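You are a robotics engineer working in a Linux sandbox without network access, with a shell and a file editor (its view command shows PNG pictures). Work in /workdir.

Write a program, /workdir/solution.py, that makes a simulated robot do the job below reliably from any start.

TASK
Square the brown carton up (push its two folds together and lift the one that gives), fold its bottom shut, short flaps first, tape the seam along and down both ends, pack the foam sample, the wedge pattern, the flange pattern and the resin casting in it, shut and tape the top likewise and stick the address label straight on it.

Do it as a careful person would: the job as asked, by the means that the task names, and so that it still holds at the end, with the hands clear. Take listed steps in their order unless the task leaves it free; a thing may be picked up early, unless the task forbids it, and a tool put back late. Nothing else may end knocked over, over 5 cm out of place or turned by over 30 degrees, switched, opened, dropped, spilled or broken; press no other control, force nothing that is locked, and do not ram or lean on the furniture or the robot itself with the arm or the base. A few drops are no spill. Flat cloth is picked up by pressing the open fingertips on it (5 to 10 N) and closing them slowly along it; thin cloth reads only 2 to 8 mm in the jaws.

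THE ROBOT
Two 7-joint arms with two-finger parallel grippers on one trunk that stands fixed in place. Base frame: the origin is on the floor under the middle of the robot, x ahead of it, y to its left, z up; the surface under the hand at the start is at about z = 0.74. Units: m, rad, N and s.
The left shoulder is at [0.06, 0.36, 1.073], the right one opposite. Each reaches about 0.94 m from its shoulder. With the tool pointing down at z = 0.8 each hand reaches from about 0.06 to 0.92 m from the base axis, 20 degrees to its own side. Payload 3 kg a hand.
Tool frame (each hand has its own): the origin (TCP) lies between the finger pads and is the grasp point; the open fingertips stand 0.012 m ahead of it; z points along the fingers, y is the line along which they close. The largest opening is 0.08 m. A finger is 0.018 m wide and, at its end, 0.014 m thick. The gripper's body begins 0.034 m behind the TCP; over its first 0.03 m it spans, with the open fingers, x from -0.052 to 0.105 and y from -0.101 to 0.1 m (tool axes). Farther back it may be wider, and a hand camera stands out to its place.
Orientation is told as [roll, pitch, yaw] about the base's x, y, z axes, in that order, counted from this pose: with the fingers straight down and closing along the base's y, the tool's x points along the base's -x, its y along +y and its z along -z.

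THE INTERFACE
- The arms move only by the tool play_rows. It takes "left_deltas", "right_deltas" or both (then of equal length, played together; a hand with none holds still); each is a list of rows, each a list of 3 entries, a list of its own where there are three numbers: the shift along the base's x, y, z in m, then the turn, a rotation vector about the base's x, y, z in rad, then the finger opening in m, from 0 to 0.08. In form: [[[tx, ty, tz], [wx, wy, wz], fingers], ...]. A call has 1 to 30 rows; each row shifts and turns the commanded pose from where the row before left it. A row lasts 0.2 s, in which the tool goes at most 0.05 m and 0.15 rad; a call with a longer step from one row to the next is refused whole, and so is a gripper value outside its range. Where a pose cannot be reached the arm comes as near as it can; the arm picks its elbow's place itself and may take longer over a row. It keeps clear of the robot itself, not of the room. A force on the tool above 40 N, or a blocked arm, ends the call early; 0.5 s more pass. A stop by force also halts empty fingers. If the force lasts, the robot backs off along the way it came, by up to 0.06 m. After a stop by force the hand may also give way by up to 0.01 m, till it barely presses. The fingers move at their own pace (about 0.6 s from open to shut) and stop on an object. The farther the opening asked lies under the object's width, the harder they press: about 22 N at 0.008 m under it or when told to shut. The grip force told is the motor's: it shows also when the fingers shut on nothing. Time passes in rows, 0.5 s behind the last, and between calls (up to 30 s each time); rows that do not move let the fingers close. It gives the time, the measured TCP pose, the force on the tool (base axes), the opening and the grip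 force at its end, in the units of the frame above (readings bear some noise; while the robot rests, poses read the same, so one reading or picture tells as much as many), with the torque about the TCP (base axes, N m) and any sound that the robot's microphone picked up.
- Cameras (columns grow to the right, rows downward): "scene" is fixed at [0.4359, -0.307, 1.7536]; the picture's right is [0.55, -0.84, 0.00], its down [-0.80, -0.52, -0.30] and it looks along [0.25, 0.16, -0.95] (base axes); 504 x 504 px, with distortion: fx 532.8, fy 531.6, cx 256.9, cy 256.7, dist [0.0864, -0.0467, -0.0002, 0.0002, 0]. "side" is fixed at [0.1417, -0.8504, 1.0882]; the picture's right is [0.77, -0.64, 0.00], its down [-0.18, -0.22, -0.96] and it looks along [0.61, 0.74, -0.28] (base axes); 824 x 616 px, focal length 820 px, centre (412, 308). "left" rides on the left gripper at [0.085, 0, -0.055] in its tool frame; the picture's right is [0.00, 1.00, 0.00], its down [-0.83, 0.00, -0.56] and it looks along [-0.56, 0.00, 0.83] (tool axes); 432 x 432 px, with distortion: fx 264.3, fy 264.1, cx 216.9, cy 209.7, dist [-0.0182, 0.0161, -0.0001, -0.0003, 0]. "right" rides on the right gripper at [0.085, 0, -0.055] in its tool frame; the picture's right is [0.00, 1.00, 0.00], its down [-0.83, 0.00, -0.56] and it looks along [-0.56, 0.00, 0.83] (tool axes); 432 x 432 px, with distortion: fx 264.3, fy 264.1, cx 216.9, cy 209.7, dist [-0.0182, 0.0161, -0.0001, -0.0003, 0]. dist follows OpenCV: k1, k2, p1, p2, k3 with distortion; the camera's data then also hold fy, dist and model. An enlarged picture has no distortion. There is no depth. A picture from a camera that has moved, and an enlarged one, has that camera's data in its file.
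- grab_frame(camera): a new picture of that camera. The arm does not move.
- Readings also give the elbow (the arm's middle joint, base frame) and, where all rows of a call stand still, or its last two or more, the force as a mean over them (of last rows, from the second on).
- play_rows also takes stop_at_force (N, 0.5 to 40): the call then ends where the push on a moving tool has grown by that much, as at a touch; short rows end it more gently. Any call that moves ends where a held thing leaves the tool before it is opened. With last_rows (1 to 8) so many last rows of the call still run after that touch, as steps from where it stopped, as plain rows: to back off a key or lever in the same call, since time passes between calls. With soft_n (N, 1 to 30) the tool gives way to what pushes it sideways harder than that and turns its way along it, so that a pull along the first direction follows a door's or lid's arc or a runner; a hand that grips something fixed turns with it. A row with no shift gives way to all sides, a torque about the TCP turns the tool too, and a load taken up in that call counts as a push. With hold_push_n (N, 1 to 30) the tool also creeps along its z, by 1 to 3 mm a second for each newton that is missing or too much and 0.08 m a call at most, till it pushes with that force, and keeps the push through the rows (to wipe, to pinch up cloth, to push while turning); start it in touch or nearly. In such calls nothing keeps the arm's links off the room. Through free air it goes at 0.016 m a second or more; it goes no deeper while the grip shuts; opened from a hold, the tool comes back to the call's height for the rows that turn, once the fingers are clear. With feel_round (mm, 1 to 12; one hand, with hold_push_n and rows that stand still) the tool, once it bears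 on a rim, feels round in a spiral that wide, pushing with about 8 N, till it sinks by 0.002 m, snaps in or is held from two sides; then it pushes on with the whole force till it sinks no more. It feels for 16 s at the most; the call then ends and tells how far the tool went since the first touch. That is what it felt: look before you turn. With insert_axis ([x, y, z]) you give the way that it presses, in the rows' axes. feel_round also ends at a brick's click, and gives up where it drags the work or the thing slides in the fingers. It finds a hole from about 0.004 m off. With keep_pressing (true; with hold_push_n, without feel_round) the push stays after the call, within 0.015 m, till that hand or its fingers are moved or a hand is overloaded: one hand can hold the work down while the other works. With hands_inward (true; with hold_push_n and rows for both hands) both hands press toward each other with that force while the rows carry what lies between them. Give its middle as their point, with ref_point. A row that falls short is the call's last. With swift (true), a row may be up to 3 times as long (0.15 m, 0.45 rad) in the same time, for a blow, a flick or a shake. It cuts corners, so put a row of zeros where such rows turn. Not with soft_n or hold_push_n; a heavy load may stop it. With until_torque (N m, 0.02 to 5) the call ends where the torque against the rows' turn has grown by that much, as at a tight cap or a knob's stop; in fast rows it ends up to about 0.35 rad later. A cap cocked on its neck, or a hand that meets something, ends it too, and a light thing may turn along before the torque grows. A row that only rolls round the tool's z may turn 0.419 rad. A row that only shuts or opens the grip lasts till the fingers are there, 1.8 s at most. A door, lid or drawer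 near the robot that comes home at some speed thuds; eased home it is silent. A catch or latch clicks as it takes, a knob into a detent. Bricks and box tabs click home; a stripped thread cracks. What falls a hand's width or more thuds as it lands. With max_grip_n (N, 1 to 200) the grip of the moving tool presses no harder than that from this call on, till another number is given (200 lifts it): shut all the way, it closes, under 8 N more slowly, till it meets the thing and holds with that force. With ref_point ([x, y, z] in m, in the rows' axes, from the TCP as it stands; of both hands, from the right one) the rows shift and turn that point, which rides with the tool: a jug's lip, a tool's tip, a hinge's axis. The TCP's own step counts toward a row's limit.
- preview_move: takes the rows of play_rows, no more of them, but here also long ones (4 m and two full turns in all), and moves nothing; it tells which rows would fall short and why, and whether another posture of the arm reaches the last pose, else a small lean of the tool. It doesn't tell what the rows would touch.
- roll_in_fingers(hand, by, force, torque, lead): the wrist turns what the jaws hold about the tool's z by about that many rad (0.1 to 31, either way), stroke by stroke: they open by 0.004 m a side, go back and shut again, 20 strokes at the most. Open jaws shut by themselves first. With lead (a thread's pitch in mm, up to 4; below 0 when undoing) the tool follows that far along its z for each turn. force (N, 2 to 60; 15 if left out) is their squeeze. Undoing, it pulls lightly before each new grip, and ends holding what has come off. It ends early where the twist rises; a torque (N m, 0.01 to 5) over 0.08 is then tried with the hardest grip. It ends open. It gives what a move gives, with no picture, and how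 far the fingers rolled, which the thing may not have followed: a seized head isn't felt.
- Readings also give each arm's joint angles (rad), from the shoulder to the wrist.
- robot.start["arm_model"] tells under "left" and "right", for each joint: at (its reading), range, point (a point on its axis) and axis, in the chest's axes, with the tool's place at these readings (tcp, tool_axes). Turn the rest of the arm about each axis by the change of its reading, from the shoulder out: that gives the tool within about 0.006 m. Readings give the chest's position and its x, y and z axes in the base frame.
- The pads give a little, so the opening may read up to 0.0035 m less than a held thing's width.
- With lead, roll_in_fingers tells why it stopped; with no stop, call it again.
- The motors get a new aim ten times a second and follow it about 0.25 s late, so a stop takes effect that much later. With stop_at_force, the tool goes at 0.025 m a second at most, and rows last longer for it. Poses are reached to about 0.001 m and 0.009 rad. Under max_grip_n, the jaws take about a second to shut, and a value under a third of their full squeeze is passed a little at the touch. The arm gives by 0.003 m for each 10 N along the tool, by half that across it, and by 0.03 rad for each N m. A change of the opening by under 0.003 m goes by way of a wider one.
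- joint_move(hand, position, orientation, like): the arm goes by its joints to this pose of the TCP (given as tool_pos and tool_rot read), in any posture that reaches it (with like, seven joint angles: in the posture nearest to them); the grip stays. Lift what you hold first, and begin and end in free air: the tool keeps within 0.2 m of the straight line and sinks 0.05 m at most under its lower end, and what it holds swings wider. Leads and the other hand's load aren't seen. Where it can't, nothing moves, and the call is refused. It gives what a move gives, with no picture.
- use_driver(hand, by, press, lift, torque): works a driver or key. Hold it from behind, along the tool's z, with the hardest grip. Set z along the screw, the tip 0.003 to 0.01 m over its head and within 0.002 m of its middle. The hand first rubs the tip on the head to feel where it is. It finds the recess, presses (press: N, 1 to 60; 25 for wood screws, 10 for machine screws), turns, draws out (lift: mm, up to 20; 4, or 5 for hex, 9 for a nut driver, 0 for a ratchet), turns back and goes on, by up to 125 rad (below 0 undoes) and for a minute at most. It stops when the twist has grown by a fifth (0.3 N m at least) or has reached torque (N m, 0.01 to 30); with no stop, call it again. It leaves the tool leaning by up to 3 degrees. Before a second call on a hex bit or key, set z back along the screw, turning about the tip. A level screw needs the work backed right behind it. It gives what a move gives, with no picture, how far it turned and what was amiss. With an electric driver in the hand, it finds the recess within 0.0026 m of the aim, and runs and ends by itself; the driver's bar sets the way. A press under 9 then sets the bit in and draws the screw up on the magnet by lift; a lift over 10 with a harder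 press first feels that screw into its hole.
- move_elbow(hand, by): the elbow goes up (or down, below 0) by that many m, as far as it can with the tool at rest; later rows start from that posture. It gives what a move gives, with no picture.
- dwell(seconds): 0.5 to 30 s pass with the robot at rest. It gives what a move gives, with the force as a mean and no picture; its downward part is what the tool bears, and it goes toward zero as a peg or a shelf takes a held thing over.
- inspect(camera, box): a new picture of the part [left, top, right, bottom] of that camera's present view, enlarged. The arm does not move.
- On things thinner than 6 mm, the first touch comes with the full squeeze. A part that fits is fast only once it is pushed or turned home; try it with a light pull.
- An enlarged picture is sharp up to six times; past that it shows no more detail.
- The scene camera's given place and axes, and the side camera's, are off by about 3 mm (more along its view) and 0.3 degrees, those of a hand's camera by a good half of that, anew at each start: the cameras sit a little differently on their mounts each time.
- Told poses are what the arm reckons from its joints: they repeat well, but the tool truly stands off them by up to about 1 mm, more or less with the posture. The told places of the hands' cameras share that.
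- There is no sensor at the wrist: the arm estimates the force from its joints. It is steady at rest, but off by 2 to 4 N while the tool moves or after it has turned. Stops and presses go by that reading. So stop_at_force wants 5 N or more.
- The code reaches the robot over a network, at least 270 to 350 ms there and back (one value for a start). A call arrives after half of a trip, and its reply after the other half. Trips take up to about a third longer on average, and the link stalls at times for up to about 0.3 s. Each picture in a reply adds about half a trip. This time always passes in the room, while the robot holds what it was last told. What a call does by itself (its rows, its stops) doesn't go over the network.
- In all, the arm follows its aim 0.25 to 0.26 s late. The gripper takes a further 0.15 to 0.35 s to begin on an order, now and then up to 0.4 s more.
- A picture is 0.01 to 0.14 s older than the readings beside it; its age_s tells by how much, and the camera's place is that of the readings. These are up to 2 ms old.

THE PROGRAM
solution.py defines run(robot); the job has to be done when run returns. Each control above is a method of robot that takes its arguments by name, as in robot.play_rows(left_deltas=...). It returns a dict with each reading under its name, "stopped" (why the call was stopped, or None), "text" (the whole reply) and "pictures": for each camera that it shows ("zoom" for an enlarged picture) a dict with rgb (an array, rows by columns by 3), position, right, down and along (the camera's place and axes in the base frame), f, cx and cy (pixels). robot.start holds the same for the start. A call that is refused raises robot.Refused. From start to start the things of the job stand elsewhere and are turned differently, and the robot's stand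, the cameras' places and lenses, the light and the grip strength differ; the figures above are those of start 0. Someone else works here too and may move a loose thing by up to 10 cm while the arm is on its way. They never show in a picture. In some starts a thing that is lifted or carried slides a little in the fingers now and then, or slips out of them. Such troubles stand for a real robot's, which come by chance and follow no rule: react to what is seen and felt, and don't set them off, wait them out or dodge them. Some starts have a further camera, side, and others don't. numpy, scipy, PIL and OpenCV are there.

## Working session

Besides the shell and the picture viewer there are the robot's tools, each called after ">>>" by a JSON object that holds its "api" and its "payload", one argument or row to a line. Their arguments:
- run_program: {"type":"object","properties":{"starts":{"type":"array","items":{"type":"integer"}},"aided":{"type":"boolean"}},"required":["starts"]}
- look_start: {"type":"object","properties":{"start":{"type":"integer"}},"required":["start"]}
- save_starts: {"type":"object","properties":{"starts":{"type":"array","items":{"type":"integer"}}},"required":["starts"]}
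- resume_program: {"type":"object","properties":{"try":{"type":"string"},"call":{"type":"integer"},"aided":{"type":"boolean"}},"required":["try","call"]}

Start 0 reads:
time: 0.0
left_tool_pos: [0.5238, 0.1466, 1.0473]
left_tool_rot: [0.0, -0.002, 0.0]
left_ft_force: [0.0, 0.0, 0.0]
left_moment: [0.0, 0.0, 0.0]
left_gripper_width: 0.0799
left_grip_force: 0.1
left_joint angles: [0.342, -0.086, 0.087, 2.234, 0.009, 0.991, 0.426]
left_elbow: [0.1098, 0.3351, 1.3949]
right_tool_pos: [0.4643, -0.3669, 1.0667]
right_tool_rot: [0.0, 0.002, 0.0]
right_ft_force: [0.0, 0.0, 0.0]
right_moment: [0.0, 0.0, 0.0]
right_gripper_width: 0.0799
right_grip_force: 0.1
right_joint angles: [-0.026, -0.431, 0.009, 2.525, 0.005, 1.047, -0.021]
right_elbow: [0.0029, -0.3578, 1.3949]
chest position: [-0.0, -0.0002, 1.0731]
chest axes: [[1.0, 0.0, 0.0], [0.0, 1.0, 0.0], [0.0, 0.0, 1.0]]
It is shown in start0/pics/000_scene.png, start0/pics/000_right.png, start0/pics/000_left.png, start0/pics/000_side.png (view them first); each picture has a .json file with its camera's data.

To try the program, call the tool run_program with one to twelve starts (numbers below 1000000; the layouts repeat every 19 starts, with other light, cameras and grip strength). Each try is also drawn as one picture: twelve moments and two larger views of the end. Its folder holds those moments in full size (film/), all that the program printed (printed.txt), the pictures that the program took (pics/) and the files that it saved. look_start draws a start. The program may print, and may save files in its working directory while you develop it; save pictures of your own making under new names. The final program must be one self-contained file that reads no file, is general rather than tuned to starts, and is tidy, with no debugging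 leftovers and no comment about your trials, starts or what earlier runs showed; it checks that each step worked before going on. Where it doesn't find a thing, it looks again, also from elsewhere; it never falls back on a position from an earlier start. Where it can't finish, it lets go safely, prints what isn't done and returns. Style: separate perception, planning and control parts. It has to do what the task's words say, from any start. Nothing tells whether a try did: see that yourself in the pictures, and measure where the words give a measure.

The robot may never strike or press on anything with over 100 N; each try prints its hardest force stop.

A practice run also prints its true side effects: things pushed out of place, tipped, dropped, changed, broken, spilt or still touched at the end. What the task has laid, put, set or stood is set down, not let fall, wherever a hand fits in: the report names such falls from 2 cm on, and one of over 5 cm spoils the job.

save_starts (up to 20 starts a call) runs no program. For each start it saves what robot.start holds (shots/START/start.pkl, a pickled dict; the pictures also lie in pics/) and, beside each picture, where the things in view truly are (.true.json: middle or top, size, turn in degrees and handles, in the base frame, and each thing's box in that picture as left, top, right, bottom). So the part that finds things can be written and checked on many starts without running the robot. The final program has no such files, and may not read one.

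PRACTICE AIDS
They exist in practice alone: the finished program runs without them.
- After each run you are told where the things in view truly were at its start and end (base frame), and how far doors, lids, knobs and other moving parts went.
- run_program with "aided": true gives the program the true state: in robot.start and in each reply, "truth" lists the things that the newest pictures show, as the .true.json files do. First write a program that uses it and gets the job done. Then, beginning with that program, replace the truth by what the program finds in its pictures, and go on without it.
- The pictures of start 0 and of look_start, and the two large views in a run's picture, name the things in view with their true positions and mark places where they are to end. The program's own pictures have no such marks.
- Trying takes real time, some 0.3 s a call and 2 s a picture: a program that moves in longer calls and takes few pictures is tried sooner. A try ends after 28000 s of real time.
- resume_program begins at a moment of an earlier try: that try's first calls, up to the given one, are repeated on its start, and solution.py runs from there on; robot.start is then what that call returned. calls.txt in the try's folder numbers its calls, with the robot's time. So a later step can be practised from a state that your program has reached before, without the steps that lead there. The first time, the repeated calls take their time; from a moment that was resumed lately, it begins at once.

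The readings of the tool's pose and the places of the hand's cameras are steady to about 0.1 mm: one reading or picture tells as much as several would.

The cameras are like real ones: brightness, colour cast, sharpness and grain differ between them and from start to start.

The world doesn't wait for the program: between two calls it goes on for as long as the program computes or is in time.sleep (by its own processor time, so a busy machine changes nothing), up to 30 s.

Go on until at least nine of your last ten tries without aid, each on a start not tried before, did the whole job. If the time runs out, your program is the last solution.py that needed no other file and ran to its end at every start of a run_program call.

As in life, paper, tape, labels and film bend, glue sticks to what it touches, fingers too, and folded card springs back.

```bash
cd /workdir; ls -laR . | head -50; nproc; free -g; python3 -V; pip list 2>/dev/null
```

```text
.:
total 16
drwxr-xr-x  4 agent agent 4096 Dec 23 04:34 .
drwxr-xr-x 22 root  root  4096 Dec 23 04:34 ..
drwxr-xr-x  2 agent agent 4096 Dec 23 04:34 pics
drwxr-xr-x  3 agent agent 4096 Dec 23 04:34 start0

./pics:
total 8
drwxr-xr-x 2 agent agent 4096 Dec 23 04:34 .
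drwxr-xr-x 4 agent agent 4096 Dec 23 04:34 ..

./start0:
total 12
drwxr-xr-x 3 agent agent 4096 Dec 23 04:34 .
drwxr-xr-x 4 agent agent 4096 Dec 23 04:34 ..
drwxr-xr-x 2 agent agent 4096 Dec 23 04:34 pics

./start0/pics:
total 1600
drwxr-xr-x 2 agent agent   4096 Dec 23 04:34 .
drwxr-xr-x 3 agent agent   4096 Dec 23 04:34 ..
-rw-r--r-- 1 agent agent    275 Jan  1  1970 000_left.json
-rw-r--r-- 1 agent agent 255977 Jan  1  1970 000_left.png
-rw-r--r-- 1 agent agent    274 Jan  1  1970 000_right.json
-rw-r--r-- 1 agent agent 216721 Jan  1  1970 000_right.png
-rw-r--r-- 1 agent agent    276 Jan  1  1970 000_scene.json
-rw-r--r-- 1 agent agent 406629 Jan  1  1970 000_scene.png
-rw-r--r-- 1 agent agent    198 Jan  1  1970 000_side.json
-rw-r--r-- 1 agent agent 728934 Jan  1  1970 000_side.png
2
               total        used        free      shared  buff/cache   available
Mem:               3           0           3           0           0           3
Swap:              0           0           0
Python 3.13.15
```

View /workdir/start0/pics/000_scene.png

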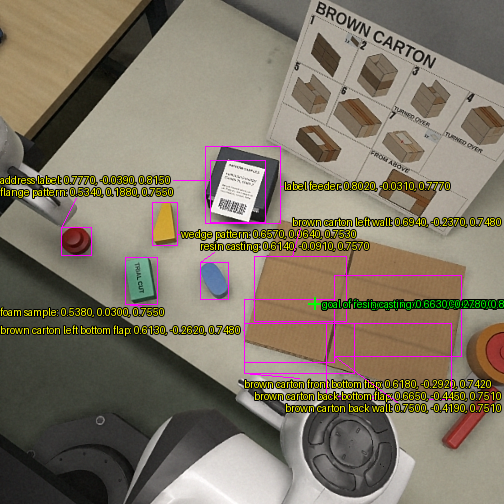

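View /workdir/start0/pics/000_side.png

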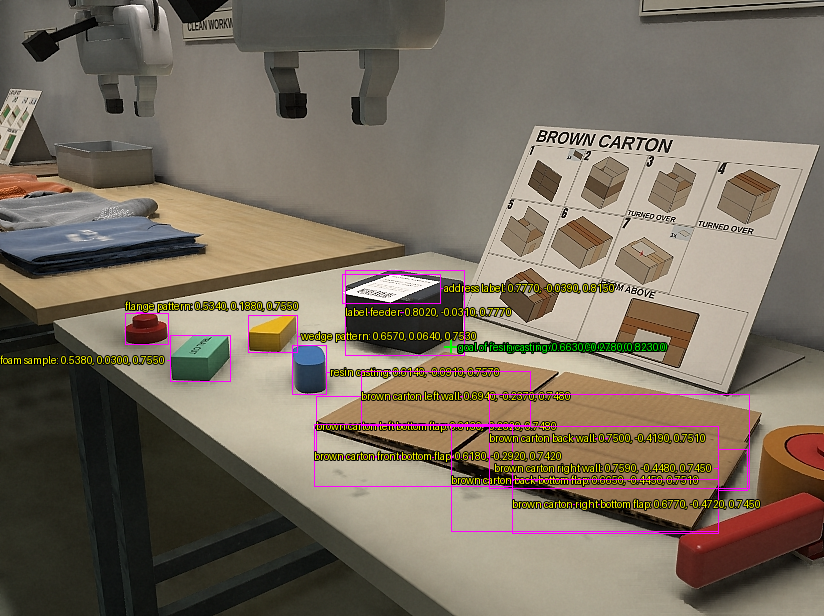

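View /workdir/start0/pics/000_left.png

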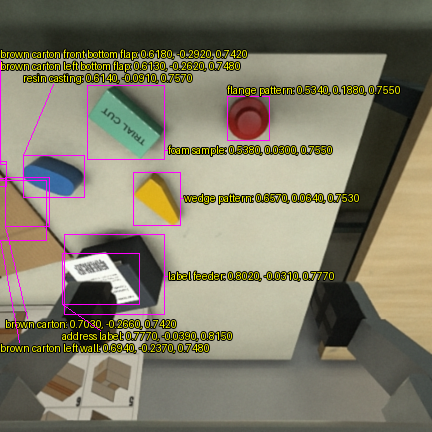

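View /workdir/start0/pics/000_right.png

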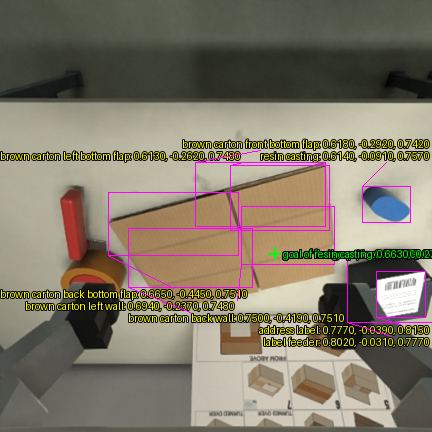

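>>> {"api": "save_starts", "payload": {
  "starts": [0,1,2,3,4,5,6,7,8,9,10,11,12,13,14,15,16,17,18]
}}

```text
shots/0: start.pkl, pics/000_scene.true.json, pics/000_right.true.json, pics/000_left.true.json, pics/000_side.true.json
shots/1: start.pkl, pics/000_scene.true.json, pics/000_right.true.json, pics/000_left.true.json, pics/000_side.true.json
shots/2: start.pkl, pics/000_scene.true.json, pics/000_right.true.json, pics/000_left.true.json, pics/000_side.true.json
shots/3: start.pkl, pics/000_scene.true.json, pics/000_right.true.json, pics/000_left.true.json, pics/000_side.true.json
shots/4: start.pkl, pics/000_scene.true.json, pics/000_right.true.json, pics/000_left.true.json, pics/000_side.true.json
shots/5: start.pkl, pics/000_scene.true.json, pics/000_right.true.json, pics/000_left.true.json, pics/000_side.true.json
shots/6: start.pkl, pics/000_scene.true.json, pics/000_right.true.json, pics/000_left.true.json, pics/000_side.true.json
shots/7: start.pkl, pics/000_scene.true.json, pics/000_right.true.json, pics/000_left.true.json, pics/000_side.true.json
shots/8: start.pkl, pics/000_scene.true.json, pics/000_right.true.json, pics/000_left.true.json, pics/000_side.true.json
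shots/9: start.pkl, pics/000_scene.true.json, pics/000_right.true.json, pics/000_left.true.json, pics/000_side.true.json
shots/10: start.pkl, pics/000_scene.true.json, pics/000_right.true.json, pics/000_left.true.json, pics/000_side.true.json
shots/11: start.pkl, pics/000_scene.true.json, pics/000_right.true.json, pics/000_left.true.json, pics/000_side.true.json
shots/12: start.pkl, pics/000_scene.true.json, pics/000_right.true.json, pics/000_left.true.json, pics/000_side.true.json
shots/13: start.pkl, pics/000_scene.true.json, pics/000_right.true.json, pics/000_left.true.json, pics/000_side.true.json
shots/14: start.pkl, pics/000_scene.true.json, pics/000_right.true.json, pics/000_left.true.json, pics/000_side.true.json
shots/15: start.pkl, pics/000_scene.true.json, pics/000_right.true.json, pics/000_left.true.json, pics/000_side.true.json
shots/16: start.pkl, pics/000_scene.true.json, pics/000_right.true.json, pics/000_left.true.json, pics/000_side.true.json
shots/17: start.pkl, pics/000_scene.true.json, pics/000_right.true.json, pics/000_left.true.json, pics/000_side.true.json
shots/18: start.pkl, pics/000_scene.true.json, pics/000_right.true.json, pics/000_left.true.json, pics/000_side.true.json
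```

```bash
cd /workdir; cat start0/pics/*.json; python3 -c "
import numpy, scipy, PIL, cv2; print(numpy.__version__, scipy.__version__, PIL.__version__, cv2.__version__)"; python3 -c "import matplotlib" ; python3 -c "import mujoco"; ls -R shots | head -40
```

```text
{"position": [0.4379, 0.1467, 1.1014], "right": [-0.0006, 1.0, -0.0007], "down": [0.8264, 0.0009, 0.563], "along": [0.563, -0.0002, -0.8264], "f": 264.3, "cx": 216.9, "cy": 209.7, "fy": 264.1, "dist": [-0.0182, 0.0161, -0.0001, -0.0003, 0], "model": "radial", "age_s": 0.107}{"position": [0.3794, -0.3677, 1.1214], "right": [0.0008, 1.0, 0.0002], "down": [0.828, -0.0008, 0.5608], "along": [0.5608, -0.0003, -0.828], "f": 264.3, "cx": 216.9, "cy": 209.7, "fy": 264.1, "dist": [-0.0182, 0.0161, -0.0001, -0.0003, 0], "model": "radial", "age_s": 0.11}{"position": [0.4359, -0.307, 1.7536], "right": [0.5494, -0.8355, 0.0], "down": [-0.7971, -0.5242, -0.2998], "along": [0.2505, 0.1647, -0.954], "f": 532.8, "cx": 256.9, "cy": 256.7, "fy": 531.6, "dist": [0.0864, -0.0467, -0.0002, 0.0002, 0], "model": "radial", "age_s": 0.118}{"position": [0.1417, -0.8504, 1.0882], "right": [0.7704, -0.6376, 0.0], "down": [-0.1801, -0.2176, -0.9593], "along": [0.6116, 0.739, -0.2825], "f": 819.7, "cx": 412.0, "cy": 308.0, "age_s": 0.123}2.3.5 1.16.1 12.3.0 4.12.0
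shots:
0
1
10
11
12
13
14
15
16
17
18
2
3
4
5
6
7
8
9

shots/0:
pics
start.pkl

shots/0/pics:
000_left.json
000_left.png
000_left.true.json
000_right.json
000_right.png
000_right.true.json
000_scene.json
000_scene.png
000_scene.true.json
000_side.json
000_side.png
000_side.true.json

shots/1:Traceback (most recent call last):
  File "<string>", line 1, in <module>
    import matplotlib
ModuleNotFoundError: No module named 'matplotlib'
```

```bash
cd /workdir; python3 -c "import mujoco; print(mujoco.__version__)"; cat shots/0/pics/000_scene.true.json; echo; python3 -c "
import pickle
d=pickle.load(open('shots/0/start.pkl','rb'))
for k,v in d.items():
    if k=='pictures':
        for c,p in v.items(): print(c,{a:(b.shape if hasattr(b,'shape') and b.size>10 else b) for a,b in p.items()})
    else: print(k,v)
"
```

```text
3.10.0
{"time_s": 0.0, "things": [{"name": "brown carton", "centre": [0.703, -0.266, 0.742], "size": [0.22, 0.096, 0.004], "yaw": -73.0, "tilt": 0, "foot_top_z": [0.74, 0.743]}, {"name": "foam sample", "centre": [0.538, 0.03, 0.755], "size": [0.08, 0.045, 0.03], "yaw": -135.0, "tilt": 0, "foot_top_z": [0.74, 0.77], "box": [125, 257, 157, 304]}, {"name": "brown carton inside", "top": [0.663, -0.278, 0.823], "size": [0.208, 0.148], "yaw": -73.0}, {"name": "wedge pattern", "centre": [0.657, 0.064, 0.753], "size": [0.08, 0.042, 0.026], "yaw": 43.0, "tilt": 0, "foot_top_z": [0.74, 0.766], "box": [152, 202, 177, 245]}, {"name": "flange pattern", "centre": [0.534, 0.188, 0.755], "size": [0.054, 0.054, 0.03], "yaw": -4.0, "tilt": 0, "foot_top_z": [0.74, 0.77], "box": [61, 227, 91, 255]}, {"name": "resin casting", "centre": [0.614, -0.091, 0.757], "size": [0.068, 0.036, 0.034], "yaw": -116.0, "tilt": 0, "foot_top_z": [0.74, 0.774], "box": [200, 262, 228, 299]},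 {"name": "address label", "centre": [0.777, -0.039, 0.815], "size": [0.076, 0.114, 0.0], "yaw": -73.0, "tilt": 0, "foot_top_z": [0.814, 0.816], "box": [210, 160, 265, 222]}, {"name": "brown carton left bottom flap", "centre": [0.613, -0.262, 0.748], "handles": [[0.59, -0.296, 0.749]], "moves": "turns", "axis": [0.29, -0.96, 0.03], "pivot": [0.652, -0.25, 0.748], "now": 0.0, "shut_open": [90.0, 0.0], "box": [244, 299, 334, 362]}, {"name": "brown carton front bottom flap", "centre": [0.618, -0.292, 0.742], "handles": [[0.577, -0.267, 0.742]], "moves": "turns", "axis": [-0.29, 0.96, 0.0], "pivot": [0.657, -0.28, 0.742], "now": 0.0, "shut_open": [90.0, 0.0], "box": [244, 323, 354, 373]}, {"name": "brown carton back bottom flap", "centre": [0.665, -0.445, 0.751], "handles": [[0.645, -0.488, 0.751]], "moves": "turns", "axis": [0.29, -0.96, 0.0], "pivot": [0.704, -0.433, 0.751], "now": 0.0, "shut_open": [90.0, 0.0], "box": [326, 323, 451, 399]}, {"name": "brown carton right bottom flap", "centre": [0.677, -0.472, 0.745], "handles": [[0.639, -0.457, 0.744]], "moves": "turns", "axis": [-0.29, 0.96, -0.03], "pivot": [0.716, -0.46, 0.745], "now": -0.0, "shut_open": [90.0, 0.0]}, {"name": "brown carton left wall", "centre": [0.694, -0.237, 0.748], "moves": "turns", "axis": [-0.96, -0.29, 0.0], "pivot": [0.718, -0.313, 0.749], "now": 2.0, "shut_open": [90.0, 0.0], "box": [254, 256, 346, 321]}, {"name": "brown carton back wall", "centre": [0.75, -0.419, 0.751], "moves": "turns", "axis": [-0.96, -0.29, 0.0], "pivot": [0.782, -0.524, 0.749], "now": 178.0, "shut_open": [90.0, 0.0], "box": [334, 275, 461, 356]}, {"name": "label feeder", "centre": [0.802, -0.031, 0.777], "size": [0.12, 0.118, 0.075], "yaw": -73.0, "tilt": 0, "foot_top_z": [0.74, 0.815], "box": [205, 146, 280, 223]}, {"name":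 "brown carton right wall", "centre": [0.759, -0.448, 0.745], "moves": "turns", "axis": [-0.96, -0.29, 0.0], "pivot": [0.735, -0.371, 0.743], "now": 2.0, "shut_open": [90.0, 0.0]}]}
stopped None
text time: 0.0
left_tool_pos: [0.5238, 0.1466, 1.0473]
left_tool_rot: [0.0, -0.002, 0.0]
left_ft_force: [0.0, 0.0, 0.0]
left_moment: [0.0, 0.0, 0.0]
left_gripper_width: 0.0799
left_grip_force: 0.1
left_joint angles: [0.342, -0.086, 0.087, 2.234, 0.009, 0.991, 0.426]
left_elbow: [0.1098, 0.3351, 1.3949]
right_tool_pos: [0.4643, -0.3669, 1.0667]
right_tool_rot: [0.0, 0.002, 0.0]
right_ft_force: [0.0, 0.0, 0.0]
right_moment: [0.0, 0.0, 0.0]
right_gripper_width: 0.0799
right_grip_force: 0.1
right_joint angles: [-0.026, -0.431, 0.009, 2.525, 0.005, 1.047, -0.021]
right_elbow: [0.0029, -0.3578, 1.3949]
chest position: [-0.0, -0.0002, 1.0731]
chest axes: [[1.0, 0.0, 0.0], [0.0, 1.0, 0.0], [0.0, 0.0, 1.0]]
time 0.0
left_tool_pos [0.5238, 0.1466, 1.0473]
left_tool_rot [0.0, -0.002, 0.0]
left_ft_force [0.0, 0.0, 0.0]
left_moment [0.0, 0.0, 0.0]
left_gripper_width 0.0799
left_grip_force 0.1
left_joint angles [0.342, -0.086, 0.087, 2.234, 0.009, 0.991, 0.426]
left_elbow [0.1098, 0.3351, 1.3949]
right_tool_pos [0.4643, -0.3669, 1.0667]
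right_tool_rot [0.0, 0.002, 0.0]
right_ft_force [0.0, 0.0, 0.0]
right_moment [0.0, 0.0, 0.0]
right_gripper_width 0.0799
right_grip_force 0.1
right_joint angles [-0.026, -0.431, 0.009, 2.525, 0.005, 1.047, -0.021]
right_elbow [0.0029, -0.3578, 1.3949]
chest position [-0.0, -0.0002, 1.0731]
chest axes [[1.0, 0.0, 0.0], [0.0, 1.0, 0.0], [0.0, 0.0, 1.0]]
scene {'position': array([ 0.4359, -0.307 ,  1.7536]), 'right': array([ 0.5494, -0.8355,  0.    ]), 'down': array([-0.7971, -0.5242, -0.2998]), 'along': array([ 0.2505,  0.1647, -0.954 ]), 'f': 532.8, 'cx': 256.9, 'cy': 256.7, 'fy': 531.6, 'dist': array([ 0.0864, -0.0467, -0.0002,  0.0002,  0.    ]), 'model': 'radial', 'age_s': 0.118, 'rgb': (504, 504, 3)}
right {'position': array([ 0.3794, -0.3677,  1.1214]), 'right': array([8.e-04, 1.e+00, 2.e-04]), 'down': array([ 8.280e-01, -8.000e-04,  5.608e-01]), 'along': array([ 5.608e-01, -3.000e-04, -8.280e-01]), 'f': 264.3, 'cx': 216.9, 'cy': 209.7, 'fy': 264.1, 'dist': array([-0.0182,  0.0161, -0.0001, -0.0003,  0.    ]), 'model': 'radial', 'age_s': 0.11, 'rgb': (432, 432, 3)}
left {'position': array([0.4379, 0.1467, 1.1014]), 'right': array([-6.e-04,  1.e+00, -7.e-04]), 'down': array([0.8264, 0.0009, 0.563 ]), 'along': array([ 5.630e-01, -2.000e-04, -8.264e-01]), 'f': 264.3, 'cx': 216.9, 'cy': 209.7, 'fy': 264.1, 'dist': array([-0.0182,  0.0161, -0.0001, -0.0003,  0.    ]), 'model': 'radial', 'age_s': 0.107, 'rgb': (432, 432, 3)}
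side {'position': array([ 0.1417, -0.8504,  1.0882]), 'right': array([ 0.7704, -0.6376,  0.    ]), 'down': array([-0.1801, -0.2176, -0.9593]), 'along': array([ 0.6116,  0.739 , -0.2825]), 'f': 819.7, 'cx': 412.0, 'cy': 308.0, 'age_s': 0.123, 'rgb': (616, 824, 3)}
arm_model {'left': {'at': [0.34243, -0.08465, 0.08744, 2.23367, 0.0089, 0.99117, 0.42499], 'range': [[-2.86234, 2.86234], [-1.72788, 1.72788], [-2.86234, 2.86234], [0.10472, 3.03687], [-2.86234, 2.86234], [-0.57596, 3.12414], [-3.64774, 2.07694]], 'point': [[0.06, 0.36, 0.0], [0.06, 0.36, 0.0], [0.0348, 0.369, 0.3149], [0.1096, 0.3347, 0.3218], [0.4433, 0.183, 0.1809], [0.4433, 0.183, 0.1809], [0.5236, 0.1466, 0.0741]], 'axis': [[0.0, 0.0, -1.0], [0.3357, 0.942, 0.0], [0.0796, -0.0284, -0.9964], [0.4164, 0.9091, 0.0074], [-0.7629, 0.345, 0.5467], [0.412, 0.9112, -0.0001], [-0.0011, 0.0006, 1.0]], 'slides': [False, False, False, False, False, False, False], 'tcp': [0.5237, 0.1466, -0.0259], 'tool_axes': [[-1.0, -0.0004, -0.0011], [-0.0004, 1.0, -0.0006], [0.0011, -0.0006, -1.0]]}, 'right': {'at': [-0.02601, -0.43075, 0.00803, 2.52636, 0.00454, 1.04737, -0.02059], 'range': [[-2.86234, 2.86234], [-1.72788, 1.72788], [-2.86234, 2.86234], [0.10472, 3.03687], [-2.86234, 2.86234], [-0.57596, 3.12414], [-3.64774, 2.07694]], 'point': [[0.06, -0.36, 0.0], [0.06, -0.36, 0.0], [-0.0719, -0.3566, 0.2871], [0.003, -0.3579, 0.3216], [0.3766, -0.3653, 0.2006], [0.3766, -0.3653, 0.2006], [0.4645, -0.3671, 0.0935]], 'axis': [[0.0, 0.0, 1.0], [0.026, 0.9997, 0.0], [-0.4175, 0.0109, 0.9086], [0.0188, 0.9998, -0.0034], [0.8653, -0.0179, -0.501], [0.021, 0.9998, 0.0006], [-0.0013, 0.0006, -1.0]], 'slides': [False, False, False, False, False, False, False], 'tcp': [0.4643, -0.367, -0.0065], 'tool_axes': [[-1.0, 0.0003, 0.0013], [0.0003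, 1.0, 0.0006], [-0.0013, 0.0006, -1.0]]}}
```

```bash
cd /workdir; mkdir -p v; python3 -c "
from PIL import Image
import glob
ims=[Image.open(f'shots/{i}/pics/000_scene.png').convert('RGB') for i in range(19)]
for k in range(2):
    W=Image.new('RGB',(504*4,504*3))
    for j,im in enumerate(ims[k*12:(k+1)*12]): W.paste(im,((j%4)*504,(j//4)*504))
    W.save(f'v/scenes{k}.png')
"
```

```text
(no output)
```

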